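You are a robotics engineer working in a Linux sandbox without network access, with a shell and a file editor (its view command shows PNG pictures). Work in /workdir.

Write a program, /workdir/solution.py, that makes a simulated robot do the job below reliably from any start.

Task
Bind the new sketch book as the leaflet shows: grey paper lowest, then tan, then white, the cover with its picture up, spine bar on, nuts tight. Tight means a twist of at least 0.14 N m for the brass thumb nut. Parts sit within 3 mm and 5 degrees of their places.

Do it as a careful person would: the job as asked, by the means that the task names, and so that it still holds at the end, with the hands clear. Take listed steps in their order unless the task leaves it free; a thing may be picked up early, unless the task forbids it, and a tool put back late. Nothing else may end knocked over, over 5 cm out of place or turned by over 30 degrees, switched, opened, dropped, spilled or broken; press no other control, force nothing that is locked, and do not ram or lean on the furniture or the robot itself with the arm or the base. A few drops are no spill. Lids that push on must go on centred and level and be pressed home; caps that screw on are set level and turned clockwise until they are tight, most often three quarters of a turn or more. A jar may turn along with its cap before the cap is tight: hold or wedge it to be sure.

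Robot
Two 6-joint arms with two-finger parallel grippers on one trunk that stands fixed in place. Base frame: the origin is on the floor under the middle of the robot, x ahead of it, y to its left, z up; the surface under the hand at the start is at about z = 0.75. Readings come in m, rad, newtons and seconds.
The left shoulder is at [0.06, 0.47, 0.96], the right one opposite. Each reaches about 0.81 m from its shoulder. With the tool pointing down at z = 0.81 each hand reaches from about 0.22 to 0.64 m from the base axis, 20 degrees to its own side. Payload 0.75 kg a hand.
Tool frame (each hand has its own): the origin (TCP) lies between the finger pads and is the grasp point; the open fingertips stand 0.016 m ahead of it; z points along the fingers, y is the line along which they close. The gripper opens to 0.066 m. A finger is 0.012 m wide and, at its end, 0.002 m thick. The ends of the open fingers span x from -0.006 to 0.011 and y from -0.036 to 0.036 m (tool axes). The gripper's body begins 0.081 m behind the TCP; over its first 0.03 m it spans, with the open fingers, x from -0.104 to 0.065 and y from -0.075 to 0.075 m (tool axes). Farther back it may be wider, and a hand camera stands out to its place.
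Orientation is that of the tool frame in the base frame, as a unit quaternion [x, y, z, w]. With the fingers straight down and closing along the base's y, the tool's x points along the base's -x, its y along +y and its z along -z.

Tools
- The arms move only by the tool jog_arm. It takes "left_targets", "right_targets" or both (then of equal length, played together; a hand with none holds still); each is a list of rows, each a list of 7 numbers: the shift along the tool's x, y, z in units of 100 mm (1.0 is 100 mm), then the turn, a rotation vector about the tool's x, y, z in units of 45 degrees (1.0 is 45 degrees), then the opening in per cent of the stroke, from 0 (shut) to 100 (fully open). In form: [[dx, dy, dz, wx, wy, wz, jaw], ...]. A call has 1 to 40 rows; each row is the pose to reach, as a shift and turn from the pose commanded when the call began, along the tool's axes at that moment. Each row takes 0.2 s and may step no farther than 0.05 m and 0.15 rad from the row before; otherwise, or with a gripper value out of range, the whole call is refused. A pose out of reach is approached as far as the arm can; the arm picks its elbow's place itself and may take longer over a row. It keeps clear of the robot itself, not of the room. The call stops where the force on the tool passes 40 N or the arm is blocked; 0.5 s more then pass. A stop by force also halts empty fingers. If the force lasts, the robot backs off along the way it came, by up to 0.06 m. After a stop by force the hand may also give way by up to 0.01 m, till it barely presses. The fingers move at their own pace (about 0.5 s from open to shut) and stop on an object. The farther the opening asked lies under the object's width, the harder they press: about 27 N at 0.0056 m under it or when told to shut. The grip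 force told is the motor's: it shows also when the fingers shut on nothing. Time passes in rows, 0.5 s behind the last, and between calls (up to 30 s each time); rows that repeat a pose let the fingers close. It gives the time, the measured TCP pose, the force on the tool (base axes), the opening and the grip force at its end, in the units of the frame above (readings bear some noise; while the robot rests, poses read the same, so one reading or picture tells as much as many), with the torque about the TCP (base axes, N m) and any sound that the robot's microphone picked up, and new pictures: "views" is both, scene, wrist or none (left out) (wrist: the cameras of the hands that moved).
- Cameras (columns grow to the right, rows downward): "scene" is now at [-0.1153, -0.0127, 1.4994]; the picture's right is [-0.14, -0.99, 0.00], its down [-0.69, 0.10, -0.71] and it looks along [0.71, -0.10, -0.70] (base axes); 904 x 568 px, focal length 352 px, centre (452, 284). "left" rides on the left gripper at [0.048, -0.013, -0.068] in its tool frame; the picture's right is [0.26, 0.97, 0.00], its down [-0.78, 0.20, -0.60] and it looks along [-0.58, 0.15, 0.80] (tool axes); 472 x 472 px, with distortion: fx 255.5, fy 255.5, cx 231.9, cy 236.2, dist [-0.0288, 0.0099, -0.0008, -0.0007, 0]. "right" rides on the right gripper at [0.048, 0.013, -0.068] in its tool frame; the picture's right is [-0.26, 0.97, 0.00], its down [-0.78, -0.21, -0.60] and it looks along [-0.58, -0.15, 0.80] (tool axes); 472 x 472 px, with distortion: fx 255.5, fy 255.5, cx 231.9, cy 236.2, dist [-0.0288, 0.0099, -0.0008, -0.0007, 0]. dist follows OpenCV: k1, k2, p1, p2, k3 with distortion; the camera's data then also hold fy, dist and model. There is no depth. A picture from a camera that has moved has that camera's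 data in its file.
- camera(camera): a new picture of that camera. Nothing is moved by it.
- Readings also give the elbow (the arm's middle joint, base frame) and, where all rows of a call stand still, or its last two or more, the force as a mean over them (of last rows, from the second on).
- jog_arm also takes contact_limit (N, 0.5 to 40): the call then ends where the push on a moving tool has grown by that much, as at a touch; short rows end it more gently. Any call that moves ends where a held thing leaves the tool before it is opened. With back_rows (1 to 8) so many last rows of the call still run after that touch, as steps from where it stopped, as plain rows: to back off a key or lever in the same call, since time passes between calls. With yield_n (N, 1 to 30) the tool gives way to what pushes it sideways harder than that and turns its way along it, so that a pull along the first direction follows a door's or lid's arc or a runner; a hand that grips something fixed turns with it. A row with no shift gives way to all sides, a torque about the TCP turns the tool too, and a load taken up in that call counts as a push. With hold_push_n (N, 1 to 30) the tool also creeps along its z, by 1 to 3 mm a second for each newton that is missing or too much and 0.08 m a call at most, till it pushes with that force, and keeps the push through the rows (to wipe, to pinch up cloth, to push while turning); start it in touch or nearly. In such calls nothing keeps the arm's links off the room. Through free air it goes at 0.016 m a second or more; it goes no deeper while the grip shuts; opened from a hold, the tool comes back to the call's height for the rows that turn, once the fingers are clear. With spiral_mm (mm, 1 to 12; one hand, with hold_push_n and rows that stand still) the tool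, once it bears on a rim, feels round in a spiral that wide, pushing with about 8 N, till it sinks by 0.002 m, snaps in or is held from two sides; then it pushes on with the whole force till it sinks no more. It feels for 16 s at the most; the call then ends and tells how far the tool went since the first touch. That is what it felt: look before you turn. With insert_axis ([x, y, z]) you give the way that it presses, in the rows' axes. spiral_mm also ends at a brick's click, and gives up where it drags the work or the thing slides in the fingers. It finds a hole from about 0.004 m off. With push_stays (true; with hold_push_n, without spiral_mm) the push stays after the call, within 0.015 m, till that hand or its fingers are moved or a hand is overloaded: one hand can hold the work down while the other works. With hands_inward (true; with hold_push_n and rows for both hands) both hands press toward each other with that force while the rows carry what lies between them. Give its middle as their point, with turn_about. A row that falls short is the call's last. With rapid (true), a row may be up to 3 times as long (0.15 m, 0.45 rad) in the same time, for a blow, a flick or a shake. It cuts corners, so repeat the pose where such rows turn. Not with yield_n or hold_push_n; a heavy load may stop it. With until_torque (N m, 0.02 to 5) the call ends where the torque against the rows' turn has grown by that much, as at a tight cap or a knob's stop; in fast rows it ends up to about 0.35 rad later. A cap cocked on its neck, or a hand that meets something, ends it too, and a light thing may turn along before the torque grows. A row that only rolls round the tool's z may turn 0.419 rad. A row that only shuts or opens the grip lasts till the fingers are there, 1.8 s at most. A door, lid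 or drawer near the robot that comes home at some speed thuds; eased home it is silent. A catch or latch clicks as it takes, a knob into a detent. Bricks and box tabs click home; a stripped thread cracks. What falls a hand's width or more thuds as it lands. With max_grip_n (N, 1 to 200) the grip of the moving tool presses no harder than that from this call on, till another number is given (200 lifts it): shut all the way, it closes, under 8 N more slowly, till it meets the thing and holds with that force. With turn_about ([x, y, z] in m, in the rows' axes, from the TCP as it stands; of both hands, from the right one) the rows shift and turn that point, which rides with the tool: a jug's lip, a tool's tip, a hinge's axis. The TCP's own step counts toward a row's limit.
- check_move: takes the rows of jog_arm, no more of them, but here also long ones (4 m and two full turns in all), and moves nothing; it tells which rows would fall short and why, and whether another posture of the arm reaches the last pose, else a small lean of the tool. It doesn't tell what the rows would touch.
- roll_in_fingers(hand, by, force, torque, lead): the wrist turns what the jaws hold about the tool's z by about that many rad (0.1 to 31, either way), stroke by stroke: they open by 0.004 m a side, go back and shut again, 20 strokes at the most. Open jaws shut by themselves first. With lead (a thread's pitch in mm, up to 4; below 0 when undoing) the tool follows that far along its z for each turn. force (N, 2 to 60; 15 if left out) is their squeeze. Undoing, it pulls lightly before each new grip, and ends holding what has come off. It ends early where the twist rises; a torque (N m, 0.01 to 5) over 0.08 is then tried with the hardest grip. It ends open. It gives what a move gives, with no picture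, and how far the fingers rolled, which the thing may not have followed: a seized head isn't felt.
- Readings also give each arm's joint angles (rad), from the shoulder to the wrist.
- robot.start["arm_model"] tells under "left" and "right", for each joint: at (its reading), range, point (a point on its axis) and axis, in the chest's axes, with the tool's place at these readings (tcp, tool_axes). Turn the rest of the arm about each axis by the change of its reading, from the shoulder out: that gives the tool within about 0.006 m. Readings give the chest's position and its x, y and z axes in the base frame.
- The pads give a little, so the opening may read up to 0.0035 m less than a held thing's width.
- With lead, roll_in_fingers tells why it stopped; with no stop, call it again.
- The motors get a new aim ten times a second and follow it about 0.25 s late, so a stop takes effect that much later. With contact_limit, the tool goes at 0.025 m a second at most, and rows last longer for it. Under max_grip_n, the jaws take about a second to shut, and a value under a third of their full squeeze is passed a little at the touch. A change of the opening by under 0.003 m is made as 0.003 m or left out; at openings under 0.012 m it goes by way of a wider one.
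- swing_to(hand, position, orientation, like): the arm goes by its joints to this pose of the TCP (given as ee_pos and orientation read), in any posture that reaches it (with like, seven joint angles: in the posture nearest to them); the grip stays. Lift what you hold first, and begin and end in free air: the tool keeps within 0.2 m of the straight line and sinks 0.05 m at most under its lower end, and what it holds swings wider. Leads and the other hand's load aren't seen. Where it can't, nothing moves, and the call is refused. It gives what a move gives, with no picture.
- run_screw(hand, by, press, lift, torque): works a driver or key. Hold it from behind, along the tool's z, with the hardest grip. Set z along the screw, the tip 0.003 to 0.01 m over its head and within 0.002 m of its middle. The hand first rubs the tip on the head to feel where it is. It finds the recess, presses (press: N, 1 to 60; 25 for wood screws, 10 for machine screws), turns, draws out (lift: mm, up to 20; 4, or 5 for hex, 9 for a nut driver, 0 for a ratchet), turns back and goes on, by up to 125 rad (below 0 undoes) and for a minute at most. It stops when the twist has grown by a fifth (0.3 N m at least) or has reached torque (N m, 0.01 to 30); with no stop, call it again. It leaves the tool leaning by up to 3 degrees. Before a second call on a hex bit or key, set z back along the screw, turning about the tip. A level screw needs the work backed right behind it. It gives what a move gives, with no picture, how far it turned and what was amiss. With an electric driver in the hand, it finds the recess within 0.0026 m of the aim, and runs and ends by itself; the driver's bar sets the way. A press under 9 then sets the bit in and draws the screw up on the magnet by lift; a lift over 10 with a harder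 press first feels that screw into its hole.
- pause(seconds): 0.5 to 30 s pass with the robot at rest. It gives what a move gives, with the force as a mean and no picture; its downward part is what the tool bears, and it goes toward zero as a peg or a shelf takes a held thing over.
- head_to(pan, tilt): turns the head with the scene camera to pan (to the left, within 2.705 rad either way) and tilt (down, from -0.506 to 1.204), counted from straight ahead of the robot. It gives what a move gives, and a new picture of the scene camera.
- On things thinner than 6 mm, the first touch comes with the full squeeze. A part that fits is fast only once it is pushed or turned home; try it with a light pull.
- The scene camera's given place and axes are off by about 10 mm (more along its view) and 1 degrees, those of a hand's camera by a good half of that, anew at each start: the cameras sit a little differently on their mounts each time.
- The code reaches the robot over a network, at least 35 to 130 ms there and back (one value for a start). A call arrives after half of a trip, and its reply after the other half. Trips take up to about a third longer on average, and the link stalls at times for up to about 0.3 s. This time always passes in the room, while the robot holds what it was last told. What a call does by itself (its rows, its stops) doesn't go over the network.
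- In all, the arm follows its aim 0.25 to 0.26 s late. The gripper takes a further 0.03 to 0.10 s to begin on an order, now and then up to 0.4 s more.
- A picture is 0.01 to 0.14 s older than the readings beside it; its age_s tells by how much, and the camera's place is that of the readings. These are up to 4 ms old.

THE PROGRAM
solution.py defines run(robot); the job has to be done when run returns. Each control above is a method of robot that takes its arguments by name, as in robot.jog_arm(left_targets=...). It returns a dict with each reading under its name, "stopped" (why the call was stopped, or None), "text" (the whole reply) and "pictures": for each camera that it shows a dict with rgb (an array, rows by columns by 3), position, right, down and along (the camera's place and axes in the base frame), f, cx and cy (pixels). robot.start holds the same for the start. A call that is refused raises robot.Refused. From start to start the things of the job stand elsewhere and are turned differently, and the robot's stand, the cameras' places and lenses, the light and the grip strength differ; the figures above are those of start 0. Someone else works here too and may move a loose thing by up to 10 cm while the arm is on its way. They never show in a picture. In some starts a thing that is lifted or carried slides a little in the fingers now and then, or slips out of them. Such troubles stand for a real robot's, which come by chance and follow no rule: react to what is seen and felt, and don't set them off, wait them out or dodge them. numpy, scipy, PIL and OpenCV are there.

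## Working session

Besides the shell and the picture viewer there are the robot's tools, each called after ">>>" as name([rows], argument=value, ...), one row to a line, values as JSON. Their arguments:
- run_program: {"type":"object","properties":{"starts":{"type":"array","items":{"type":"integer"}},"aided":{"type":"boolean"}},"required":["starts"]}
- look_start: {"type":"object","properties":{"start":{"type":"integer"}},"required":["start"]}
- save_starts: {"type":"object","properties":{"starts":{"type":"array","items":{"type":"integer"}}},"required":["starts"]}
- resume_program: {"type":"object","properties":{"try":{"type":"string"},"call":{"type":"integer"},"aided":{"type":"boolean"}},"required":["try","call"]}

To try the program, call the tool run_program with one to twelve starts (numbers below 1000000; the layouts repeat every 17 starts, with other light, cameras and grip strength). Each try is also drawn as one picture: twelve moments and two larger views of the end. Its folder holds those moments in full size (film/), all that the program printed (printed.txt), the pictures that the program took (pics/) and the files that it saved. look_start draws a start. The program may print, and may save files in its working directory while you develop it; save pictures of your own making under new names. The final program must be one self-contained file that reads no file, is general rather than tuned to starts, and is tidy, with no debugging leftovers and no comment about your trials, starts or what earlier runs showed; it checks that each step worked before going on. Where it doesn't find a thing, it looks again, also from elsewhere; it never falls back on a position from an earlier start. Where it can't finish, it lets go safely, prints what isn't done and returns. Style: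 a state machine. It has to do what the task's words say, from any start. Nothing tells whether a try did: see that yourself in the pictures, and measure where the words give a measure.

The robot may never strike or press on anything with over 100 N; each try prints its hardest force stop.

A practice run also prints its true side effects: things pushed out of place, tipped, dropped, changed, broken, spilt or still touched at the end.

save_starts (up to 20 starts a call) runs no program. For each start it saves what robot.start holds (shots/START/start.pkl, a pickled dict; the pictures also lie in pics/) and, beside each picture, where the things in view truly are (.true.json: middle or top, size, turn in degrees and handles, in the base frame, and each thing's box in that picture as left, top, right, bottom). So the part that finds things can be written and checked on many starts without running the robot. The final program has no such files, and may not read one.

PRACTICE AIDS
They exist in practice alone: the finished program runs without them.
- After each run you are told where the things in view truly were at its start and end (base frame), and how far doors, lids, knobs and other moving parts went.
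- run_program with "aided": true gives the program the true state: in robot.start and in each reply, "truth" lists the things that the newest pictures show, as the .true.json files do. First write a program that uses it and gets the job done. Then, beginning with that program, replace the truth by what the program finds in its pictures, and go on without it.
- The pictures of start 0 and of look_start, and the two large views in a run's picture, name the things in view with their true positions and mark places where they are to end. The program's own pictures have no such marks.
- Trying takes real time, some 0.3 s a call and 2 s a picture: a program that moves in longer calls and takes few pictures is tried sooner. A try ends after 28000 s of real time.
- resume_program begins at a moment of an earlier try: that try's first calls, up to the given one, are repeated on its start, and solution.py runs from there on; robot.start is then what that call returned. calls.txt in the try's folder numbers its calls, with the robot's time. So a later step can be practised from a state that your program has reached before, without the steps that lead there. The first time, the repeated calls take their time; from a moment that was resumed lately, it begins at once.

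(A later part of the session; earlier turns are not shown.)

>>> run_program(starts=[36,39,43,45,47,48,49,50,51,52,53,54], aided=true)

```text
start 36: the program ran to its end; ended at 939 s after 640 calls; force stops 0; side effects: none; picture: runs/050_start36/film.png
truly, at the start (base frame, m): back cover with posts middle [0.525, 0.005, 0.804], turned -90.0 degrees; grey paper block middle [0.515, -0.245, 0.86], turned 165.0 degrees; tan paper block middle [0.515, -0.335, 0.86], turned 140.0 degrees; white paper block middle [0.515, -0.2, 0.86], turned 149.0 degrees; front cover with daisies middle [0.515, -0.288, 0.863], turned 90.0 degrees; spine bar middle [0.515, 0.18, 0.776], turned -90.0 degrees; brass thumb nut middle [0.56, 0.351, 0.756], turned 87.0 degrees; brass thumb nut middle [0.664, 0.227, 0.769], turned 48.0 degrees; brass thumb nut middle [0.408, 0.152, 0.769], turned 110.0 degrees; binding drawing board middle [0.615, -0.03, 0.773], turned -90.0 degrees
truly, at the end (base frame, m): back cover with posts middle [0.525, 0.007, 0.804], turned -91.0 degrees; grey paper block middle [0.525, 0.009, 0.792], turned -91.0 degrees; tan paper block middle [0.526, 0.009, 0.797], turned -91.0 degrees; white paper block middle [0.525, 0.009, 0.802], turned -91.0 degrees; front cover with daisies middle [0.526, 0.007, 0.806], turned -90.0 degrees; spine bar middle [0.526, 0.089, 0.811], turned -91.0 degrees; brass thumb nut middle [0.526, 0.088, 0.821], turned 115.0 degrees; brass thumb nut middle [0.479, 0.088, 0.821], turned 19.0 degrees; brass thumb nut middle [0.572, 0.087, 0.821], turned 113.0 degrees; daisy card set middle [0.64, -0.707, 0.759], turned -93.0 degrees; binding drawing board middle [0.615, -0.028, 0.773], turned -90.0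 degrees; red paint tin middle [0.74, -0.707, 0.76], turned -87.0 degrees
The sketch book is bound.

start 39: the program ran to its end; ended at 816 s after 584 calls; force stops 0; side effects: none; picture: runs/050_start39/film.png
truly, at the start (base frame, m): back cover with posts middle [0.475, 0.055, 0.804], turned -90.0 degrees; grey paper block middle [0.465, -0.195, 0.86], turned 166.0 degrees; tan paper block middle [0.465, -0.285, 0.86], turned 138.0 degrees; white paper block middle [0.465, -0.15, 0.86], turned 147.0 degrees; front cover with daisies middle [0.465, -0.238, 0.863], turned 90.0 degrees; spine bar middle [0.465, 0.23, 0.776], turned -90.0 degrees; brass thumb nut middle [0.463, 0.436, 0.756], turned -9.0 degrees; brass thumb nut middle [0.321, 0.406, 0.756], turned -98.0 degrees; brass thumb nut middle [0.635, 0.312, 0.769], turned 170.0 degrees; binding drawing board middle [0.565, 0.02, 0.773], turned -90.0 degrees; leaflet middle [0.722, 0.02, 0.895], turned -90.0 degrees
truly, at the end (base frame, m): grey paper block middle [0.474, 0.059, 0.792], turned -90.0 degrees; tan paper block middle [0.474, 0.059, 0.797], turned -90.0 degrees; white paper block middle [0.473, 0.059, 0.802], turned -91.0 degrees; front cover with daisies middle [0.473, 0.057, 0.806], turned -91.0 degrees; spine bar middle [0.474, 0.138, 0.811], turned -90.0 degrees; brass thumb nut middle [0.475, 0.138, 0.821], turned -47.0 degrees; brass thumb nut middle [0.522, 0.138, 0.821], turned -113.0 degrees; brass thumb nut middle [0.428, 0.138, 0.821], turned 126.0 degrees; daisy card set middle [0.59, -0.657, 0.759], turned -93.0 degrees; red paint tin middle [0.69, -0.657, 0.76], turned -87.0 degrees; binding drawing board middle [0.565, 0.021, 0.773], turned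 -90.0 degrees
The sketch book is bound.

start 43: the program ran to its end; ended at 876 s after 609 calls; force stops 0; side effects: none; picture: runs/050_start43/film.png
truly, at the start (base frame, m): back cover with posts middle [0.425, -0.045, 0.804], turned -90.0 degrees; grey paper block middle [0.415, -0.295, 0.86], turned 163.0 degrees; tan paper block middle [0.415, -0.385, 0.86], turned 139.0 degrees; white paper block middle [0.415, -0.25, 0.86], turned 147.0 degrees; front cover with daisies middle [0.415, -0.338, 0.863], turned 90.0 degrees; spine bar middle [0.415, 0.13, 0.776], turned -90.0 degrees; brass thumb nut middle [0.519, 0.258, 0.769], turned 148.0 degrees; brass thumb nut middle [0.529, 0.031, 0.769], turned -48.0 degrees; brass thumb nut middle [0.335, 0.058, 0.769], turned 4.0 degrees; binding drawing board middle [0.515, -0.08, 0.773], turned -90.0 degrees; leaflet middle [0.672, -0.08, 0.895], turned -90.0 degrees
truly, at the end (base frame, m): grey paper block middle [0.423, -0.039, 0.792], turned -90.0 degrees; tan paper block middle [0.423, -0.039, 0.797], turned -91.0 degrees; white paper block middle [0.423, -0.038, 0.802], turned -90.0 degrees; front cover with daisies middle [0.422, -0.041, 0.806], turned -91.0 degrees; spine bar middle [0.425, 0.041, 0.811], turned -90.0 degrees; brass thumb nut middle [0.471, 0.04, 0.821], turned 69.0 degrees; brass thumb nut middle [0.424, 0.04, 0.821], turned 23.0 degrees; brass thumb nut middle [0.377, 0.04, 0.821], turned -48.0 degrees; daisy card set middle [0.54, -0.757, 0.759], turned -93.0 degrees; binding drawing board middle [0.513, -0.077, 0.773], turned -90.0 degrees; red paint tin middle [0.64, -0.757, 0.76], turned -87.0 degrees
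wipe_plate: the grey paper had to be wiped into its place
The sketch book is bound.

start 45: the program ran to its end; ended at 776 s after 559 calls; force stops 0; side effects: none; picture: runs/050_start45/film.png
truly, at the start (base frame, m): back cover with posts middle [0.425, 0.055, 0.804], turned -90.0 degrees; grey paper block middle [0.415, -0.195, 0.86], turned 159.0 degrees; tan paper block middle [0.415, -0.285, 0.86], turned 137.0 degrees; white paper block middle [0.415, -0.15, 0.86], turned 145.0 degrees; front cover with daisies middle [0.415, -0.238, 0.863], turned 90.0 degrees; spine bar middle [0.415, 0.23, 0.776], turned -90.0 degrees; brass thumb nut middle [0.353, 0.359, 0.769], turned 59.0 degrees; brass thumb nut middle [0.497, 0.192, 0.769], turned -27.0 degrees; brass thumb nut middle [0.456, 0.358, 0.769], turned -6.0 degrees; binding drawing board middle [0.515, 0.02, 0.773], turned -90.0 degrees; leaflet middle [0.672, 0.02, 0.895], turned -90.0 degrees
truly, at the end (base frame, m): back cover with posts middle [0.423, 0.057, 0.804], turned -90.0 degrees; grey paper block middle [0.422, 0.059, 0.792], turned -91.0 degrees; tan paper block middle [0.424, 0.06, 0.797], turned -90.0 degrees; white paper block middle [0.423, 0.059, 0.802], turned -90.0 degrees; front cover with daisies middle [0.423, 0.058, 0.806], turned -90.0 degrees; spine bar middle [0.423, 0.138, 0.811], turned -90.0 degrees; brass thumb nut middle [0.471, 0.138, 0.821], turned 36.0 degrees; brass thumb nut middle [0.377, 0.138, 0.821], turned -8.0 degrees; brass thumb nut middle [0.424, 0.138, 0.821], turned -37.0 degrees; daisy card set middle [0.54, -0.657, 0.759], turned -93.0 degrees; red paint tin middle [0.64, -0.657, 0.76], turned -87.0 degrees;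 binding drawing board middle [0.514, 0.022, 0.773], turned -90.0 degrees
The sketch book is bound.

start 47: the program ran to its end; ended at 810 s after 588 calls; force stops 0; side effects: none; picture: runs/050_start47/film.png
truly, at the start (base frame, m): back cover with posts middle [0.475, 0.055, 0.804], turned -90.0 degrees; grey paper block middle [0.465, -0.195, 0.86], turned 163.0 degrees; tan paper block middle [0.465, -0.285, 0.86], turned 138.0 degrees; white paper block middle [0.465, -0.15, 0.86], turned 146.0 degrees; front cover with daisies middle [0.465, -0.238, 0.863], turned 90.0 degrees; spine bar middle [0.465, 0.23, 0.776], turned -90.0 degrees; brass thumb nut middle [0.496, 0.275, 0.769], turned 105.0 degrees; brass thumb nut middle [0.591, 0.108, 0.769], turned -78.0 degrees; brass thumb nut middle [0.555, 0.19, 0.769], turned 120.0 degrees; daisy card set middle [0.59, -0.657, 0.759], turned -93.0 degrees; binding drawing board middle [0.565, 0.02, 0.773], turned -90.0 degrees; red paint tin middle [0.69, -0.657, 0.76], turned -87.0 degrees; leaflet middle [0.722, 0.02, 0.895], turned -90.0 degrees
truly, at the end (base frame, m): back cover with posts middle [0.473, 0.058, 0.804], turned -90.0 degrees; grey paper block middle [0.472, 0.059, 0.792], turned -90.0 degrees; tan paper block middle [0.471, 0.06, 0.797], turned -91.0 degrees; white paper block middle [0.472, 0.06, 0.802], turned -90.0 degrees; front cover with daisies middle [0.472, 0.058, 0.806], turned -90.0 degrees; spine bar middle [0.473, 0.139, 0.811], turned -91.0 degrees; brass thumb nut middle [0.52, 0.139, 0.821], turned 111.0 degrees; brass thumb nut middle [0.426, 0.139, 0.821], turned -32.0 degrees; brass thumb nut middle [0.473, 0.139, 0.821], turned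 95.0 degrees; daisy card set middle [0.59, -0.657, 0.759], turned -93.0 degrees; red paint tin middle [0.69, -0.657, 0.76], turned -87.0 degrees; binding drawing board middle [0.563, 0.022, 0.773], turned -90.0 degrees
The sketch book is bound.

start 48: the program ran to its end; ended at 983 s after 665 calls; force stops 0; side effects: none; picture: runs/050_start48/film.png
truly, at the start (base frame, m): back cover with posts middle [0.475, 0.055, 0.804], turned -90.0 degrees; grey paper block middle [0.465, -0.195, 0.86], turned 163.0 degrees; tan paper block middle [0.465, -0.285, 0.86], turned 136.0 degrees; white paper block middle [0.465, -0.15, 0.86], turned 146.0 degrees; front cover with daisies middle [0.465, -0.238, 0.863], turned 90.0 degrees; spine bar middle [0.465, 0.23, 0.776], turned -90.0 degrees; brass thumb nut middle [0.291, 0.304, 0.76], turned 79.0 degrees; brass thumb nut middle [0.576, 0.158, 0.769], turned 21.0 degrees; brass thumb nut middle [0.632, 0.303, 0.769], turned -171.0 degrees; daisy card set middle [0.59, -0.657, 0.759], turned -93.0 degrees; red paint tin middle [0.69, -0.657, 0.76], turned -87.0 degrees; binding drawing board middle [0.565, 0.02, 0.773], turned -90.0 degrees
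truly, at the end (base frame, m): back cover with posts middle [0.474, 0.056, 0.804], turned -91.0 degrees; grey paper block middle [0.475, 0.058, 0.792], turned -91.0 degrees; tan paper block middle [0.474, 0.059, 0.797], turned -91.0 degrees; white paper block middle [0.475, 0.059, 0.802], turned -91.0 degrees; front cover with daisies middle [0.475, 0.057, 0.806], turned -91.0 degrees; spine bar middle [0.476, 0.138, 0.811], turned -91.0 degrees; brass thumb nut middle [0.428, 0.138, 0.821], turned 5.0 degrees; brass thumb nut middle [0.475, 0.137, 0.821], turned 151.0 degrees; brass thumb nut middle [0.522, 0.137, 0.821], turned 120.0 degrees; daisy card set middle [0.59, -0.657, 0.759], turned -93.0 degrees; red paint tin middle [0.69, -0.657, 0.76], turned -87.0 degrees; binding drawing board middle [0.565, 0.021, 0.773], turned -90.0 degrees
study_nut: it isn't plain how a nut lies
study_nut: it isn't plain how a nut lies
right_nut: the nut has left the fingers
The sketch book is bound.

start 49: the program ran to its end; ended at 1266 s after 785 calls; force stops 0; side effects: none; picture: runs/050_start49/film.png
truly, at the start (base frame, m): back cover with posts middle [0.425, -0.095, 0.804], turned -90.0 degrees; grey paper block middle [0.415, -0.345, 0.86], turned 161.0 degrees; tan paper block middle [0.415, -0.435, 0.86], turned 139.0 degrees; white paper block middle [0.415, -0.3, 0.86], turned 147.0 degrees; front cover with daisies middle [0.415, -0.388, 0.863], turned 90.0 degrees; spine bar middle [0.415, 0.08, 0.776], turned -90.0 degrees; brass thumb nut middle [0.399, 0.193, 0.769], turned -132.0 degrees; brass thumb nut middle [0.548, 0.192, 0.769], turned -8.0 degrees; brass thumb nut middle [0.271, 0.026, 0.769], turned 164.0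 degrees; binding drawing board middle [0.515, -0.13, 0.773], turned -90.0 degrees; leaflet middle [0.672, -0.13, 0.895], turned -90.0 degrees
truly, at the end (base frame, m): back cover with posts middle [0.425, -0.094, 0.804], turned -90.0 degrees; grey paper block middle [0.424, -0.092, 0.792], turned -90.0 degrees; tan paper block middle [0.425, -0.092, 0.797], turned -90.0 degrees; white paper block middle [0.424, -0.092, 0.802], turned -90.0 degrees; front cover with daisies middle [0.425, -0.094, 0.806], turned -90.0 degrees; spine bar middle [0.425, -0.012, 0.811], turned -90.0 degrees; brass thumb nut middle [0.386, -0.008, 0.825], turned -31.0 degrees; brass thumb nut middle [0.425, -0.013, 0.821], turned -73.0 degrees; brass thumb nut middle [0.472, -0.013, 0.821], turned 111.0 degrees; binding drawing board middle [0.515, -0.13, 0.773], turned -90.0 degrees; leaflet middle [0.672, -0.13, 0.895], turned -90.0 degrees
study_nut: a nut isn't where it was seen
turn_nut: the nut isn't seen on its post
study_nut: a nut isn't where it was seen
study_nut: a nut isn't where it was seen
study_nut: a nut isn't where it was seen
find_nuts: no loose nut is found
study_nut: a nut isn't where it was seen
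find_nuts: no loose nut is found
study_nut: a nut isn't where it was seen
study_nut: a nut isn't where it was seen
study_nut: a nut isn't where it was seen
study_nut: a nut isn't where it was seen
find_nuts: no loose nut is found
study_nut: a nut isn't where it was seen
study_nut: a nut isn't where it was seen
study_nut: a nut isn't where it was seen
study_nut: a nut isn't where it was seen
study_nut: a nut isn't where it was seen
study_nut: a nut isn't where it was seen
study_nut: a nut isn't where it was seen
find_nuts: no loose nut is found
study_nut: a nut isn't where it was seen
find_nuts: no loose nut is found
study_nut: a nut isn't where it was seen
study_nut: a nut isn't where it was seen
study_nut: a nut isn't where it was seen
Not done: 1 of the nuts aren't tight.

start 50: the program ran to its end; ended at 793 s after 570 calls; force stops 0; side effects: none; picture: runs/050_start50/film.png
truly, at the start (base frame, m): back cover with posts middle [0.425, 0.005, 0.804], turned -90.0 degrees; grey paper block middle [0.415, -0.245, 0.86], turned 162.0 degrees; tan paper block middle [0.415, -0.335, 0.86], turned 139.0 degrees; white paper block middle [0.415, -0.2, 0.86], turned 147.0 degrees; front cover with daisies middle [0.415, -0.288, 0.863], turned 90.0 degrees; spine bar middle [0.415, 0.18, 0.776], turned -90.0 degrees; brass thumb nut middle [0.386, 0.263, 0.769], turned 30.0 degrees; brass thumb nut middle [0.544, 0.106, 0.769], turned 160.0 degrees; brass thumb nut middle [0.322, 0.269, 0.769], turned 11.0 degrees; binding drawing board middle [0.515, -0.03, 0.773], turned -90.0 degrees; leaflet middle [0.672, -0.03, 0.895], turned -90.0 degrees
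truly, at the end (base frame, m): back cover with posts middle [0.424, 0.008, 0.804], turned -90.0 degrees; grey paper block middle [0.423, 0.01, 0.792], turned -90.0 degrees; tan paper block middle [0.426, 0.01, 0.797], turned -89.0 degrees; white paper block middle [0.422, 0.01, 0.802], turned -91.0 degrees; front cover with daisies middle [0.423, 0.007, 0.806], turned -91.0 degrees; spine bar middle [0.424, 0.089, 0.811], turned -90.0 degrees; brass thumb nut middle [0.424, 0.089, 0.821], turned 11.0 degrees; brass thumb nut middle [0.377, 0.089, 0.821], turned 175.0 degrees; brass thumb nut middle [0.471, 0.088, 0.821], turned 1.0 degrees; daisy card set middle [0.54, -0.707, 0.759], turned -93.0 degrees; red paint tin middle [0.64, -0.707, 0.76], turned -87.0 degrees; binding drawing board middle [0.515, -0.028, 0.773], turned -90.0 degrees
The sketch book is bound.

start 51: the program ran to its end; ended at 1283 s after 909 calls; force stops 0; side effects: none; picture: runs/050_start51/film.png
truly, at the start (base frame, m): back cover with posts middle [0.475, -0.045, 0.804], turned -90.0 degrees; grey paper block middle [0.465, -0.295, 0.86], turned 161.0 degrees; tan paper block middle [0.465, -0.385, 0.86], turned 139.0 degrees; white paper block middle [0.465, -0.25, 0.86], turned 147.0 degrees; front cover with daisies middle [0.465, -0.338, 0.863], turned 90.0 degrees; spine bar middle [0.465, 0.13, 0.776], turned -90.0 degrees; brass thumb nut middle [0.543, 0.226, 0.769], turned 48.0 degrees; brass thumb nut middle [0.502, 0.076, 0.769], turned -131.0 degrees; brass thumb nut middle [0.317, 0.269, 0.769], turned 124.0 degrees; binding drawing board middle [0.565, -0.08, 0.773], turned -90.0 degrees; leaflet middle [0.722, -0.08, 0.895], turned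 -90.0 degrees
truly, at the end (base frame, m): grey paper block middle [0.474, -0.041, 0.792], turned -91.0 degrees; tan paper block middle [0.476, -0.041, 0.797], turned -90.0 degrees; white paper block middle [0.475, -0.04, 0.802], turned -90.0 degrees; front cover with daisies middle [0.474, -0.043, 0.806], turned -90.0 degrees; spine bar middle [0.475, 0.038, 0.811], turned -90.0 degrees; brass thumb nut middle [0.428, 0.039, 0.821], turned 65.0 degrees; brass thumb nut middle [0.475, 0.038, 0.821], turned -119.0 degrees; brass thumb nut middle [0.522, 0.038, 0.821], turned 72.0 degrees; binding drawing board middle [0.564, -0.078, 0.773], turned -90.0 degrees; daisy card set middle [0.59, -0.757, 0.759], turned -93.0 degrees
carry_nut: the left arm was stopped: stopped in row 6 (left hand): the held thing left the tool; the commanded pose is now the measured one
right_nut: the left arm was stopped: stopped in row 5 (left hand): the held thing left the tool; the commanded pose is now the measured one
take_nut: the nut isn't where it was seen
The sketch book is bound.

start 52: the program ran to its end; ended at 813 s after 574 calls; force stops 0; side effects: none; picture: runs/050_start52/film.png
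truly, at the start (base frame, m): back cover with posts middle [0.425, -0.045, 0.804], turned -90.0 degrees; grey paper block middle [0.415, -0.295, 0.86], turned 161.0 degrees; tan paper block middle [0.415, -0.385, 0.86], turned 140.0 degrees; white paper block middle [0.415, -0.25, 0.86], turned 147.0 degrees; front cover with daisies middle [0.415, -0.338, 0.863], turned 90.0 degrees; spine bar middle [0.415, 0.13, 0.776], turned -90.0 degrees; brass thumb nut middle [0.387, 0.229, 0.769], turned -152.0 degrees; brass thumb nut middle [0.283, 0.224, 0.769], turned 30.0 degrees; brass thumb nut middle [0.513, 0.096, 0.769], turned -126.0 degrees; binding drawing board middle [0.515, -0.08, 0.773], turned -90.0 degrees
truly, at the end (base frame, m): back cover with posts middle [0.425, -0.043, 0.804], turned -91.0 degrees; grey paper block middle [0.425, -0.041, 0.792], turned -91.0 degrees; tan paper block middle [0.426, -0.041, 0.797], turned -90.0 degrees; white paper block middle [0.424, -0.041, 0.802], turned -91.0 degrees; front cover with daisies middle [0.425, -0.043, 0.806], turned -90.0 degrees; spine bar middle [0.425, 0.039, 0.811], turned -90.0 degrees; brass thumb nut middle [0.472, 0.038, 0.821], turned 142.0 degrees; brass thumb nut middle [0.378, 0.038, 0.821], turned -32.0 degrees; brass thumb nut middle [0.425, 0.038, 0.821], turned -130.0 degrees; binding drawing board middle [0.515, -0.078, 0.773], turned -90.0 degrees; daisy card set middle [0.54, -0.757, 0.759], turned -93.0 degrees; red paint tin middle [0.64, -0.757, 0.76], turned -87.0 degrees
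wipe_plate: the grey paper had to be wiped into its place
The sketch book is bound.

start 53: the program ran to its end; ended at 1628 s after 998 calls; force stops 0; side effects: none; picture: runs/050_start53/film.png
truly, at the start (base frame, m): back cover with posts middle [0.525, 0.005, 0.804], turned -90.0 degrees; grey paper block middle [0.515, -0.245, 0.86], turned 165.0 degrees; tan paper block middle [0.515, -0.335, 0.86], turned 140.0 degrees; white paper block middle [0.515, -0.2, 0.86], turned 149.0 degrees; front cover with daisies middle [0.515, -0.288, 0.863], turned 90.0 degrees; spine bar middle [0.515, 0.18, 0.776], turned -90.0 degrees; brass thumb nut middle [0.56, 0.351, 0.756], turned 87.0 degrees; brass thumb nut middle [0.664, 0.227, 0.769], turned 48.0 degrees; brass thumb nut middle [0.408, 0.152, 0.769], turned 110.0 degrees; daisy card set middle [0.64, -0.707, 0.759], turned -93.0 degrees; binding drawing board middle [0.615, -0.03, 0.773], turned -90.0 degrees
truly, at the end (base frame, m): back cover with posts middle [0.525, 0.005, 0.804], turned -90.0 degrees; grey paper block middle [0.524, 0.007, 0.792], turned -90.0 degrees; tan paper block middle [0.524, 0.007, 0.797], turned -90.0 degrees; white paper block middle [0.524, 0.007, 0.802], turned -90.0 degrees; front cover with daisies middle [0.524, 0.005, 0.806], turned -90.0 degrees; spine bar middle [0.525, 0.086, 0.811], turned -90.0 degrees; brass thumb nut middle [0.651, 0.063, 0.769], turned -72.0 degrees; brass thumb nut middle [0.525, 0.086, 0.821], turned 32.0 degrees; brass thumb nut middle [0.572, 0.086, 0.821], turned -106.0 degrees; binding drawing board middle [0.615, -0.03, 0.773], turned -90.0 degrees; leaflet middle [0.772, -0.03, 0.895], turned -90.0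 degrees; daisy card set middle [0.64, -0.707, 0.759], turned -93.0 degrees; red paint tin middle [0.74, -0.707, 0.76], turned -87.0 degrees
carry_nut: the left arm was stopped: stopped in row 5 (left hand): the held thing left the tool; the commanded pose is now the measured one
turn_nut: the nut on the post isn't between the fingers
rake_nut: the hand has no room to take a nut
study_nut: the hand has no room to look at a nut
study_nut: the hand has no room to look at a nut
rake_nut: the hand has no room to take a nut
rake_nut: the hand has no room to take a nut
rake_nut: the hand has no room to take a nut
study_nut: the hand has no room to look at a nut
study_nut: the hand has no room to look at a nut
study_nut: the hand has no room to look at a nut
study_nut: the hand has no room to look at a nut
study_nut: the hand has no room to look at a nut
study_nut: the hand has no room to look at a nut
study_nut: the hand has no room to look at a nut
study_nut: the hand has no room to look at a nut
study_nut: the hand has no room to look at a nut
study_nut: the hand has no room to look at a nut
study_nut: the hand has no room to look at a nut
study_nut: the hand has no room to look at a nut
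study_nut: the hand has no room to look at a nut
study_nut: the hand has no room to look at a nut
study_nut: the hand has no room to look at a nut
study_nut: the hand has no room to look at a nut
study_nut: the hand has no room to look at a nut
study_nut: the hand has no room to look at a nut
Not done: 1 of the nuts aren't tight.

start 54: the program ran to its end; ended at 844 s after 580 calls; force stops 0; side effects: none; picture: runs/050_start54/film.png
truly, at the start (base frame, m): back cover with posts middle [0.475, 0.055, 0.804], turned -90.0 degrees; grey paper block middle [0.465, -0.195, 0.86], turned 164.0 degrees; tan paper block middle [0.465, -0.285, 0.86], turned 144.0 degrees; white paper block middle [0.465, -0.15, 0.86], turned 151.0 degrees; front cover with daisies middle [0.465, -0.238, 0.863], turned 90.0 degrees; spine bar middle [0.465, 0.23, 0.776], turned -90.0 degrees; brass thumb nut middle [0.35, 0.334, 0.769], turned -21.0 degrees; brass thumb nut middle [0.342, 0.218, 0.769], turned -161.0 degrees; brass thumb nut middle [0.311, 0.311, 0.769], turned -99.0 degrees; daisy card set middle [0.59, -0.657, 0.759], turned -93.0 degrees; red paint tin middle [0.69, -0.657, 0.76], turned -87.0 degrees; binding drawing board middle [0.565, 0.02, 0.773], turned -90.0 degrees
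truly, at the end (base frame, m): grey paper block middle [0.474, 0.059, 0.792], turned -91.0 degrees; tan paper block middle [0.472, 0.06, 0.797], turned -92.0 degrees; white paper block middle [0.473, 0.06, 0.802], turned -92.0 degrees; front cover with daisies middle [0.472, 0.058, 0.806], turned -92.0 degrees; spine bar middle [0.475, 0.138, 0.811], turned -91.0 degrees; brass thumb nut middle [0.475, 0.139, 0.821], turned -100.0 degrees; brass thumb nut middle [0.428, 0.139, 0.821], turned 148.0 degrees; brass thumb nut middle [0.522, 0.138, 0.821], turned -108.0 degrees; daisy card set middle [0.59, -0.657, 0.759], turned -93.0 degrees; red paint tin middle [0.69, -0.657, 0.76], turned -87.0 degrees; binding drawing board middle [0.564, 0.022, 0.773], turned -90.0 degrees
study_nut: a nut isn't where it was seen
The sketch book is bound.
```

```bash
cd /workdir && f=runs/050_start49/log.txt; n=$(grep -n "TROUBLE the nut isn't seen on its post" $f | head -1 | cut -d: -f1); sed -n "1,$((n+60))p" $f | grep -v "^    fit" | tail -150 | grep -v "  book\|\] book" | sed 's/back\[[^b]*y[-0-9.]* t[0-9]*//; s/spin\[[^b]*y[-0-9.]* t[0-9]*//' | cut -c1-190 | tail -105
```

```text
[360 529s] == turn_nut
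[362 532s]      truth  bras[0.436, 0.156, 0.769] y-136.0 t0 bras[0.424, -0.013, 0.822] y-138.0 t0 bras[0.471, -0.013, 0.821] y111.0 t0
[362 532s]   post [-1.9 -0.9 0.5 | 0.0 0.0 -0.0] 0.65 0.258
[362 532s] nut on post [-1.2 81.5 60.2] 0
[363 534s]    low tip [-2.2 -0.2 60.2] lean 6.1 j6 -2.24 w 30.3 0.1 F [0.7, -2.2, 1.9] Tz 0.01
[365 536s]    shut tip [-1.4  0.1 60.2] lean 6.2 j6 -2.24 w 19.7 12.6 F [1.7, -3.5, 1.9] Tz -0.08
[366 540s]    turned 4.50 firm 0 height 59.6 tip [-1.9 -0.5 58.2] lean 6.2 j6 2.26 w 19.4 11.1 F [6.2, -9.0, 5.6] Tz 0.01
[368 542s] == turn_nut
[368 542s] == tighten_nut
[370 545s]      truth  bras[0.436, 0.156, 0.769] y-136.0 t0 bras[0.424, -0.013, 0.822] y-23.0 t0 bras[0.471, -0.013, 0.821] y111.0 t0
[370 545s]   post [-1.6 -0.4 0.2 | -0.0 0.0 0.0] 0.61 0.275
[370 545s] nut on post [-0.8 81.8 59.6] 0
[371 546s]    low tip [ 0.5  0.6 56.9] lean 5.6 j6 -0.89 w 30.3 0.1 F [-7.9, 11.5, -1.2] Tz 0.07
[373 548s]    shut tip [ 0.9 -0.6 57.9] lean 5.6 j6 -0.89 w 19.0 33.0 F [-8.9, 10.6, 0.7] Tz 0.01
[385 558s]    turned 0.95 firm 1 height 59.6 tip [ 0.5 -1.5 57.9] lean 5.9 j6 0.05 w 18.9 32.7 F [-6.8, 7.5, 0.1] Tz 0.28
[385 558s]    twists [0.0, 0.01, 0.05, 0.06, 0.04, 0.11, 0.11, 0.18, 0.17, 0.2, 0.21, 0.24, 0.28]
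[387 561s] == check_posts
[391 566s]      truth  bras[0.436, 0.156, 0.769] y-136.0 t0 bras[0.424, -0.013, 0.821] y-73.0 t0 bras[0.471, -0.013, 0.821] y111.0 t0
[391 566s]   post [-0.1 0.7 -10.8 | -0.0 0.0 0.0] 0.33 0.047
[391 566s]   post [0.0 0.3 -2.3 | -0.0 0.0 0.0] 0.79 0.201
[391 566s]   post [0.1 0.2 -2.4 | -0.0 0.0 0.0] 0.74 0.188
[391 566s] on posts {0.0: 0.0596, 0.047: 0.0596} {0.047: 1, 0.0: 1} {0.047: 1, 0.0: 1}
[391 566s] == find_nuts
[394 572s]      truth  bras[0.436, 0.156, 0.769] y-136.0 t0 bras[0.424, -0.013, 0.821] y-73.0 t0 bras[0.471, -0.013, 0.821] y111.0 t0
[396 574s]      truth  bras[0.436, 0.156, 0.769] y-136.0 t0 bras[0.424, -0.013, 0.821] y-73.0 t0 bras[0.471, -0.013, 0.821] y111.0 t0
[396 574s] spots [[0.012, 0.251, 0.007]]
[396 574s] == study_nut
[399 580s]      truth  bras[0.436, 0.156, 0.769] y-136.0 t0 bras[0.424, -0.013, 0.821] y-73.0 t0 bras[0.471, -0.013, 0.821] y111.0 t0
[403 588s]      truth  bras[0.436, 0.156, 0.769] y-136.0 t0 bras[0.424, -0.013, 0.821] y-73.0 t0 bras[0.471, -0.013, 0.821] y111.0 t0
[403 588s] rest {0: np.float64(0.8), 40: np.float64(0.66), 85: np.float64(0.51), 180: np.float64(0.19)} [ 11.6 250.7   6.3] [-0. -0.  1.] tri [ 11.9 250.7   8.5]
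[403 588s] == take_nut
[407 595s]      truth  bras[0.436, 0.156, 0.769] y-136.0 t0 bras[0.424, -0.013, 0.821] y-73.0 t0 bras[0.471, -0.013, 0.821] y111.0 t0
[407 595s] nut [-0.4 -0.3 0.5 | -0.0 0.0 -0.0] 0.73
[409 597s]      truth  bras[0.436, 0.156, 0.769] y-136.0 t0 bras[0.424, -0.013, 0.821] y-73.0 t0 bras[0.471, -0.013, 0.821] y111.0 t0
[409 597s] nut [0.1 0.4 0.2 | 0.0 0.0 -0.0] 0.77
[411 599s] width 0.0194
[412 599s]      truth  bras[0.436, 0.156, 0.769] y-136.0 t0 bras[0.424, -0.013, 0.821] y-73.0 t0 bras[0.471, -0.013, 0.821] y111.0 t0
[412 599s] nut [-0.1 0.5 -0.1 | 0.0 -0.0 0.0] 0.9
[412 599s] in hand [0.7 -0.0 0.4 | -0.2 0.2 0.1] [ 2.2 -0.  13.6] pitch 0
[412 599s] == carry_nut
[415 606s] == seat_nut
[416 606s]      truth  bras[0.379, -0.014, 0.846] y157.0 t0 bras[0.424, -0.013, 0.821] y-73.0 t0 bras[0.471, -0.013, 0.821] y111.0 t0
[416 606s]    slid [-0.3 -0.0 0.3 | 0.0 0.0 -0.0] 0.65
[416 606s] posts [-0.0 0.9 0.0 | -0.0 0.0 0.3] 0.91
[418 608s]      truth  bras[0.378, -0.013, 0.835] y157.0 t0 bras[0.424, -0.013, 0.821] y-73.0 t0 bras[0.471, -0.013, 0.821] y111.0 t0
[418 608s]    slid [0.2 0.1 -0.2 | -0.0 -0.0 0.0] 0.76
[418 608s] nut-post [0.8 0.1 9.3] aim 8.0 [9.4, -13.9, -1.3]
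[420 609s]      truth  bras[0.378, -0.013, 0.826] y157.0 t0 bras[0.425, -0.013, 0.821] y-73.0 t0 bras[0.472, -0.013, 0.821] y111.0 t0
[420 609s]    slid [-0.6 0.1 -0.1 | 0.0 0.0 0.0] 0.71
[420 609s] nut-post [-0.1  0.1  0. ] aim -2.0 [1.8, -1.3, 0.9]
[422 612s] == turn_nut
[424 614s]      truth  bras[0.378, -0.013, 0.826] y157.0 t0 bras[0.425, -0.013, 0.821] y-73.0 t0 bras[0.472, -0.013, 0.821] y111.0 t0
[424 614s]   post [-0.1 -0.8 0.8 | -0.0 -0.0 -0.0] 0.71 0.253
[424 614s] nut on post [-47.7  81.2  64.3] 0
[425 616s]    low tip [ 0.1  0.7 62.5] lean 0.3 j6 -2.69 w 30.4 0.1 F [8.4, -12.2, -2.1] Tz 0.06
[427 618s]    shut tip [ 0.5  0.9 63.7] lean 0.4 j6 -2.69 w 19.7 12.5 F [-2.9, 3.8, -1.0] Tz 0.04
[428 622s]    turned 5.39 firm 0 height 63.6 tip [ 1.6  1.7 64.6] lean 0.3 j6 2.71 w 19.7 13.4 F [-2.6, 3.2, -0.3] Tz 0.02
[430 624s] == turn_nut
[432 628s]      truth  bras[0.378, -0.013, 0.826] y-150.0 t0 bras[0.425, -0.013, 0.821] y-73.0 t0 bras[0.472, -0.013, 0.821] y111.0 t0
[432 628s]   post [0.2 0.0 0.8 | 0.0 0.0 -0.0] 0.71 0.274
[432 628s] nut on post [-47.4  81.4  63.6] 0
[433 630s]    low tip [ 0.8  2.4 61. ] lean 0.5 j6 -2.70 w 29.8 0.1 F [0.3, -1.9, 2.1] Tz -0.02
[435 632s]    shut tip [-0.2  3.2 58. ] lean 0.2 j6 -2.70 w 19.2 10.7 F [-7.3, 10.5, -0.3] Tz 0.04
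[436 636s]    turned 5.39 firm 0 height 62.9 tip [ 1.8  4.1 58.8] lean 0.2 j6 2.69 w 19.0 11.5 F [4.5, -5.5, 3.8] Tz 0.01
[438 638s] == turn_nut
[440 642s]      truth  bras[0.386, -0.008, 0.825] y-31.0 t86 bras[0.425, -0.013, 0.821] y-73.0 t0 bras[0.472, -0.013, 0.821] y111.0 t0
[440 642s]   post [5.0 4.7 -1.8 | 0.0 0.0 -0.0] 0.27 0.258
[440 642s] TROUBLE the nut isn't seen on its post
[440 642s] == recover
[442 646s] == take_up
[442 646s] == check_posts
[445 654s]      truth  bras[0.386, -0.008, 0.825] y-31.0 t86 bras[0.425, -0.013, 0.821] y-73.0 t0 bras[0.472, -0.013, 0.821] y111.0 t0
[445 654s]   post [0.1 -0.1 0.9 | 0.0 0.0 0.0] 0.23 0.044
[445 654s]   post [0.0 0.4 -2.3 | 0.0 0.0 0.0] 0.75 0.215
[445 654s]   post [-0.1 0.1 -2.4 | 0.0 0.0 0.0] 0.72 0.198
[445 654s] on posts {0.0: 0.0596, 0.047: 0.0596} {0.047: 1, 0.0: 1} {0.047: 1, 0.0: 1}
[445 654s] == find_nuts
[448 661s]      truth  bras[0.386, -0.008, 0.825] y-31.0 t86 bras[0.425, -0.013, 0.821] y-73.0 t0 bras[0.472, -0.013, 0.821] y111.0 t0
[450 664s]      truth  bras[0.386, -0.008, 0.825] y-31.0 t86 bras[0.425, -0.013, 0.821] y-73.0 t0 bras[0.472, -0.013, 0.821] y111.0 t0
[452 667s]      truth  bras[0.386, -0.008, 0.825] y-31.0 t86 bras[0.425, -0.013, 0.821] y-73.0 t0 bras[0.472, -0.013, 0.821] y111.0 t0
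[452 667s] spots [[-0.034, 0.086, 0.06]]
[452 667s] == study_nut
[455 673s]      truth  bras[0.386, -0.008, 0.825] y-31.0 t86 bras[0.425, -0.013, 0.821] y-73.0 t0 bras[0.472, -0.013, 0.821] y111.0 t0
[455 673s] TROUBLE a nut isn't where it was seen
[455 673s] == recover
[455 673s] == take_up
[455 673s] == check_posts
[458 677s]      truth  bras[0.386, -0.008, 0.825] y-31.0 t86 bras[0.425, -0.013, 0.821] y-73.0 t0 bras[0.472, -0.013, 0.821] y111.0 t0
[458 677s]   post [-0.2 0.1 -0.7 | 0.0 0.0 0.0] 0.17 0.087
[458 677s]   post [-0.0 0.2 -2.4 | 0.0 0.0 0.0] 0.76 0.206
[458 677s]   post [0.0 0.2 -2.4 | 0.0 0.0 0.0] 0.73 0.197
[458 677s] on posts {0.0: 0.0596, 0.047: 0.0596} {0.047: 1, 0.0: 1} {0.047: 1, 0.0: 1}
[458 677s] == find_nuts
[461 684s]      truth  bras[0.386, -0.008, 0.825] y-31.0 t86 bras[0.425, -0.013, 0.821] y-73.0 t0 bras[0.472, -0.013, 0.821] y111.0 t0
[463 686s]      truth  bras[0.386, -0.008, 0.825] y-31.0 t86 bras[0.425, -0.013, 0.821] y-73.0 t0 bras[0.472, -0.013, 0.821] y111.0 t0
[465 689s]      truth  bras[0.386, -0.008, 0.825] y-31.0 t86 bras[0.425, -0.013, 0.821] y-73.0 t0 bras[0.472, -0.013, 0.821] y111.0 t0
[467 693s]      truth  bras[0.386, -0.008, 0.825] y-31.0 t86 bras[0.425, -0.013, 0.821] y-73.0 t0 bras[0.472, -0.013, 0.821] y111.0 t0
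[467 693s] spots [[-0.033, 0.087, 0.06]]
[467 693s] == study_nut
[470 699s]      truth  bras[0.386, -0.008, 0.825] y-31.0 t86 bras[0.425, -0.013, 0.821] y-73.0 t0 bras[0.472, -0.013, 0.821] y111.0 t0
[470 699s] TROUBLE a nut isn't where it was seen
[470 699s] == recover
[470 699s] == take_up
[470 699s] == check_posts
[473 704s]      truth  bras[0.386, -0.008, 0.825] y-31.0 t86 bras[0.425, -0.013, 0.821] y-73.0 t0 bras[0.472, -0.013, 0.821] y111.0 t0
```

```bash
cd /workdir && f=runs/050_start53/log.txt; n=$(grep -n "TROUBLE the nut on the post isn't between" $f | head -1 | cut -d: -f1); sed -n "1,$((n+30))p" $f | grep -v "^    fit" | tail -150 | grep -v "  book\|\] book" | sed 's/back\[[^b]*y[-0-9.]* t[0-9]*//; s/spin\[[^b]*y[-0-9.]* t[0-9]*//; s/bras\[0.5[27][0-9], 0.08[0-9], 0.821\] y[-0-9.]* t0//g' | cut -c1-170 | tail -62; cat dev/turns.py
```

```text
[220 337s] set down [-92.4 241.7 7.2 | 3.8 13.0 -30.4] lean 13.379881426743871
[222 340s] == study_nut
[226 346s]      truth  bras[0.432, 0.248, 0.769] y127.0 t0 bras[0.664, 0.227, 0.769] y48.0 t0 bras[0.436, 0.173, 0.769] y139.0 t180
[230 354s]      truth  bras[0.432, 0.248, 0.769] y127.0 t0 bras[0.664, 0.227, 0.769] y48.0 t0 bras[0.436, 0.173, 0.769] y139.0 t180
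[230 354s] rest {0: np.float64(0.88), 40: np.float64(0.7), 85: np.float64(0.46), 180: np.float64(0.33)} [-94. 243.   6.] [ 0. -0.  1.] tri [-94.1 243.    9.2]
[230 354s] == take_nut
[234 361s]      truth  bras[0.432, 0.248, 0.769] y127.0 t0 bras[0.664, 0.227, 0.769] y48.0 t0 bras[0.436, 0.173, 0.769] y139.0 t180
[234 361s] nut [-0.5 0.5 0.0 | 0.0 -0.0 0.0] 0.78
[236 363s]      truth  bras[0.432, 0.248, 0.769] y127.0 t0 bras[0.664, 0.227, 0.769] y48.0 t0 bras[0.436, 0.173, 0.769] y139.0 t180
[236 363s] nut [-0.5 -0.2 0.3 | 0.0 -0.0 -0.0] 0.7
[239 366s] width 0.0189
[240 366s]      truth  bras[0.432, 0.248, 0.769] y127.0 t0 bras[0.664, 0.227, 0.769] y48.0 t0 bras[0.436, 0.173, 0.769] y139.0 t180
[240 366s] nut [-0.1 0.5 -0.0 | -0.0 -0.0 0.0] 0.73
[240 366s] in hand [-1.0 0.0 0.2 | -0.1 -0.4 0.1] [ 4.7 -0.  13.7] pitch 16
[240 366s] == carry_nut
[243 373s] == seat_nut
[244 373s]      truth  bras[0.572, 0.084, 0.848] y71.0 t1 bras[0.664, 0.227, 0.769] y48.0 t0 bras[0.436, 0.173, 0.769] y139.0 t180
[244 373s]    slid [-0.4 -0.1 0.4 | 0.0 -0.0 0.0] 0.7
[244 373s] posts [-0.1 0.2 -0.0 | 0.0 -0.0 0.1] 0.79
[246 374s]      truth  bras[0.572, 0.086, 0.833] y71.0 t1 bras[0.664, 0.227, 0.769] y48.0 t0 bras[0.436, 0.173, 0.769] y139.0 t180
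[246 374s]    slid [-0.6 -0.5 -0.2 | -0.0 0.0 0.0] 0.71
[246 374s] nut-post [-2.1 -1.2  8. ] aim 8.0 [-6.9, 4.0, -0.4]
[248 376s]      truth  bras[0.573, 0.087, 0.833] y71.0 t0 bras[0.664, 0.227, 0.769] y48.0 t0 bras[0.436, 0.173, 0.769] y139.0 t180
[248 376s]    slid [0.3 -0.0 0.2 | 0.0 0.0 0.0] 0.78
[248 376s] nut-post [-0.4 -0.3  7.9] aim 8.0 [-1.1, -0.6, 0.5]
[250 377s]      truth  bras[0.575, 0.086, 0.829] y71.0 t0 bras[0.664, 0.227, 0.769] y48.0 t0 bras[0.436, 0.173, 0.769] y139.0 t180
[250 377s]    slid [0.7 0.2 0.4 | -0.0 -0.0 0.0] 0.68
[250 377s] nut-post [ 1.6 -1.   2.9] aim -2.0 [-3.8, 2.0, 4.1]
[252 379s]      truth  bras[0.575, 0.086, 0.828] y72.0 t4 bras[0.664, 0.227, 0.769] y48.0 t0 bras[0.436, 0.173, 0.769] y139.0 t180
[252 379s]    slid [0.1 0.2 -1.0 | -0.0 -0.0 -0.0] 0.62
[252 379s] nut-post [ 2.1 -1.2  2.1] aim -2.0 [14.7, -10.3, 1.8]
[254 380s]      truth  bras[0.575, 0.086, 0.828] y72.0 t4 bras[0.664, 0.227, 0.769] y48.0 t0 bras[0.436, 0.173, 0.769] y139.0 t180
[254 380s]    slid [0.2 0.2 -0.3 | 0.0 0.0 -0.0] 0.67
[254 380s] nut-post [ 2.1 -0.8  2.4] aim -2.0 [12.6, -9.2, 0.2]
[256 382s]      truth  bras[0.575, 0.087, 0.828] y72.0 t4 bras[0.664, 0.227, 0.769] y48.0 t0 bras[0.436, 0.173, 0.769] y139.0 t180
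[256 382s]    slid [-0.4 0.4 -0.2 | -0.0 0.0 0.0] 0.68
[256 382s] nut-post [ 1.7 -0.2  2.8] aim -2.0 [14.3, -11.6, 0.7]
[258 383s]      truth  bras[0.575, 0.086, 0.828] y72.0 t4 bras[0.664, 0.227, 0.769] y48.0 t0 bras[0.436, 0.173, 0.769] y139.0 t180
[258 383s]    slid [0.7 -0.8 0.1 | 0.0 0.0 0.0] 0.72
[258 383s] nut-post [ 2.3 -1.1  2. ] aim -2.0 [-12.9, 9.2, 2.4]
[260 386s] == turn_nut
[262 388s]      truth  bras[0.579, 0.087, 0.824] y69.0 t44 bras[0.664, 0.227, 0.769] y48.0 t0 bras[0.436, 0.173, 0.769] y139.0 t180
[262 388s]   post [8.0 -1.7 -0.8 | 0.0 0.0 -0.0] 0.52 0.261
[262 388s] nut on post [54.9 79.5 64.3] 0
[264 391s]    low tip [ 8.7 -2.  63.5] lean 18.4 j6 -2.68 w 29.9 0.1 F [2.1, -2.0, 2.4] Tz 0.00
[265 392s] TROUBLE the nut on the post isn't between the fingers
[265 392s] == recover
[267 396s] == take_up
[267 396s] == check_posts
[270 405s]      truth  bras[0.651, 0.063, 0.769] y-72.0 t180 bras[0.664, 0.227, 0.769] y48.0 t0 bras[0.436, 0.173, 0.769] y139.0 t180
[270 405s]   post [-0.4 0.3 -2.0 | -0.0 0.0 0.0] 0.1 0.011
[270 405s]   post [-0.1 -0.3 3.4 | -0.0 0.0 0.0] 0.22 0.012
[270 405s]   post [0.2 0.2 -2.0 | -0.0 0.0 0.0] 0.08 0.074
[270 405s] on posts {} {} {}
[270 405s] == find_nuts
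[273 412s]      truth  bras[0.651, 0.063, 0.769] y-72.0 t180 bras[0.664, 0.227, 0.769] y48.0 t0 bras[0.436, 0.173, 0.769] y139.0 t180
[275 414s]      truth  bras[0.651, 0.063, 0.769] y-72.0 t180 bras[0.664, 0.227, 0.769] y48.0 t0 bras[0.436, 0.173, 0.769] y139.0 t180
[277 418s]      truth  bras[0.651, 0.063, 0.769] y-72.0 t180 bras[0.664, 0.227, 0.769] y48.0 t0 bras[0.436, 0.173, 0.769] y139.0 t180
[277 418s] spots [[-0.09, 0.168, 0.007], [0.14, 0.222, 0.007], [0.125, 0.058, 0.007]]
[277 418s] == study_nut
[280 424s]      truth  bras[0.651, 0.063, 0.769] y-72.0 t180 bras[0.664, 0.227, 0.769] y48.0 t0 bras[0.436, 0.173, 0.769] y139.0 t180
[284 431s]      truth  bras[0.651, 0.063, 0.769] y-72.0 t180 bras[0.664, 0.227, 0.769] y48.0 t0 bras[0.436, 0.173, 0.769] y139.0 t180
# turns.py RUN : per post, each stroke: hand's turn -> nut's true turn
import re,sys,glob,numpy as np
for d in sorted(glob.glob('/workdir/runs/%s*'%sys.argv[1])):
    print(d); yaw={}; out={}; tot={}; pend=None; post=None; back=None
    for l in open(d+'/log.txt'):
        if 'truth' in l:
            b=re.search(r'back(\[.*?\]) y(\S+)',l) or re.search(r'spin(\[.*?\]) y(\S+)',l)
            if b: back=(eval(b.group(1)),float(b.group(2)))
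            if not back: continue
            now={}
            for c,y,t in re.findall(r'bras(\[.*?\]) y(\S+) t(\d+)',l):
                c=eval(c)
                if 0.815<c[2]<0.829 and int(t)<5: now[round((c[0]-back[0][0])/0.047)]=(float(y)-back[1],c[2])
            if pend and post in now and post in yaw:
                dy=(yaw[post]-now[post][0])%360; hand=pend[1]*57.3
                if dy>hand+25: dy-=360
                tot[post]=tot.get(post,0)+dy
                out.setdefault(post,['lean %.0f:'%pend[3]]).append(('%.0f'%dy if pend[0]=='L' and abs(dy-hand)<15 else '%s%.0f>%.0f'%(pend[0],hand,dy))+('(%s)'%pend[2] if pend[0]=='H' else '')+(' =%.0f z%.0f |'%(tot[post],now[post][1]*1000-800) if pend[0]=='H' or dy<250 else ''))
                pend=None
            for k in now: yaw[k]=now[k][0]
        m=re.search(r'nut on post \[\s*(\S+)',l)
        if m: post=round(float(m.group(1))/47)
        m=re.search(r'shut tip .* lean (\S+) j6 (\S+) w (\S+) (\S+)',l)
        if m: shut=m
        m=re.search(r'turned (\S+) firm',l)
        if m: pend=['H' if float(shut.group(4))>19 else 'L',float(m.group(1)),'',float(shut.group(1))]
        m=re.search(r'twists (\[.*\])',l)
        if m and pend: pend[0]='H'; pend[2]='%.2f'%max(eval(m.group(1)))
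    for k in out: print('  post',k,' '.join(out[k]))
```

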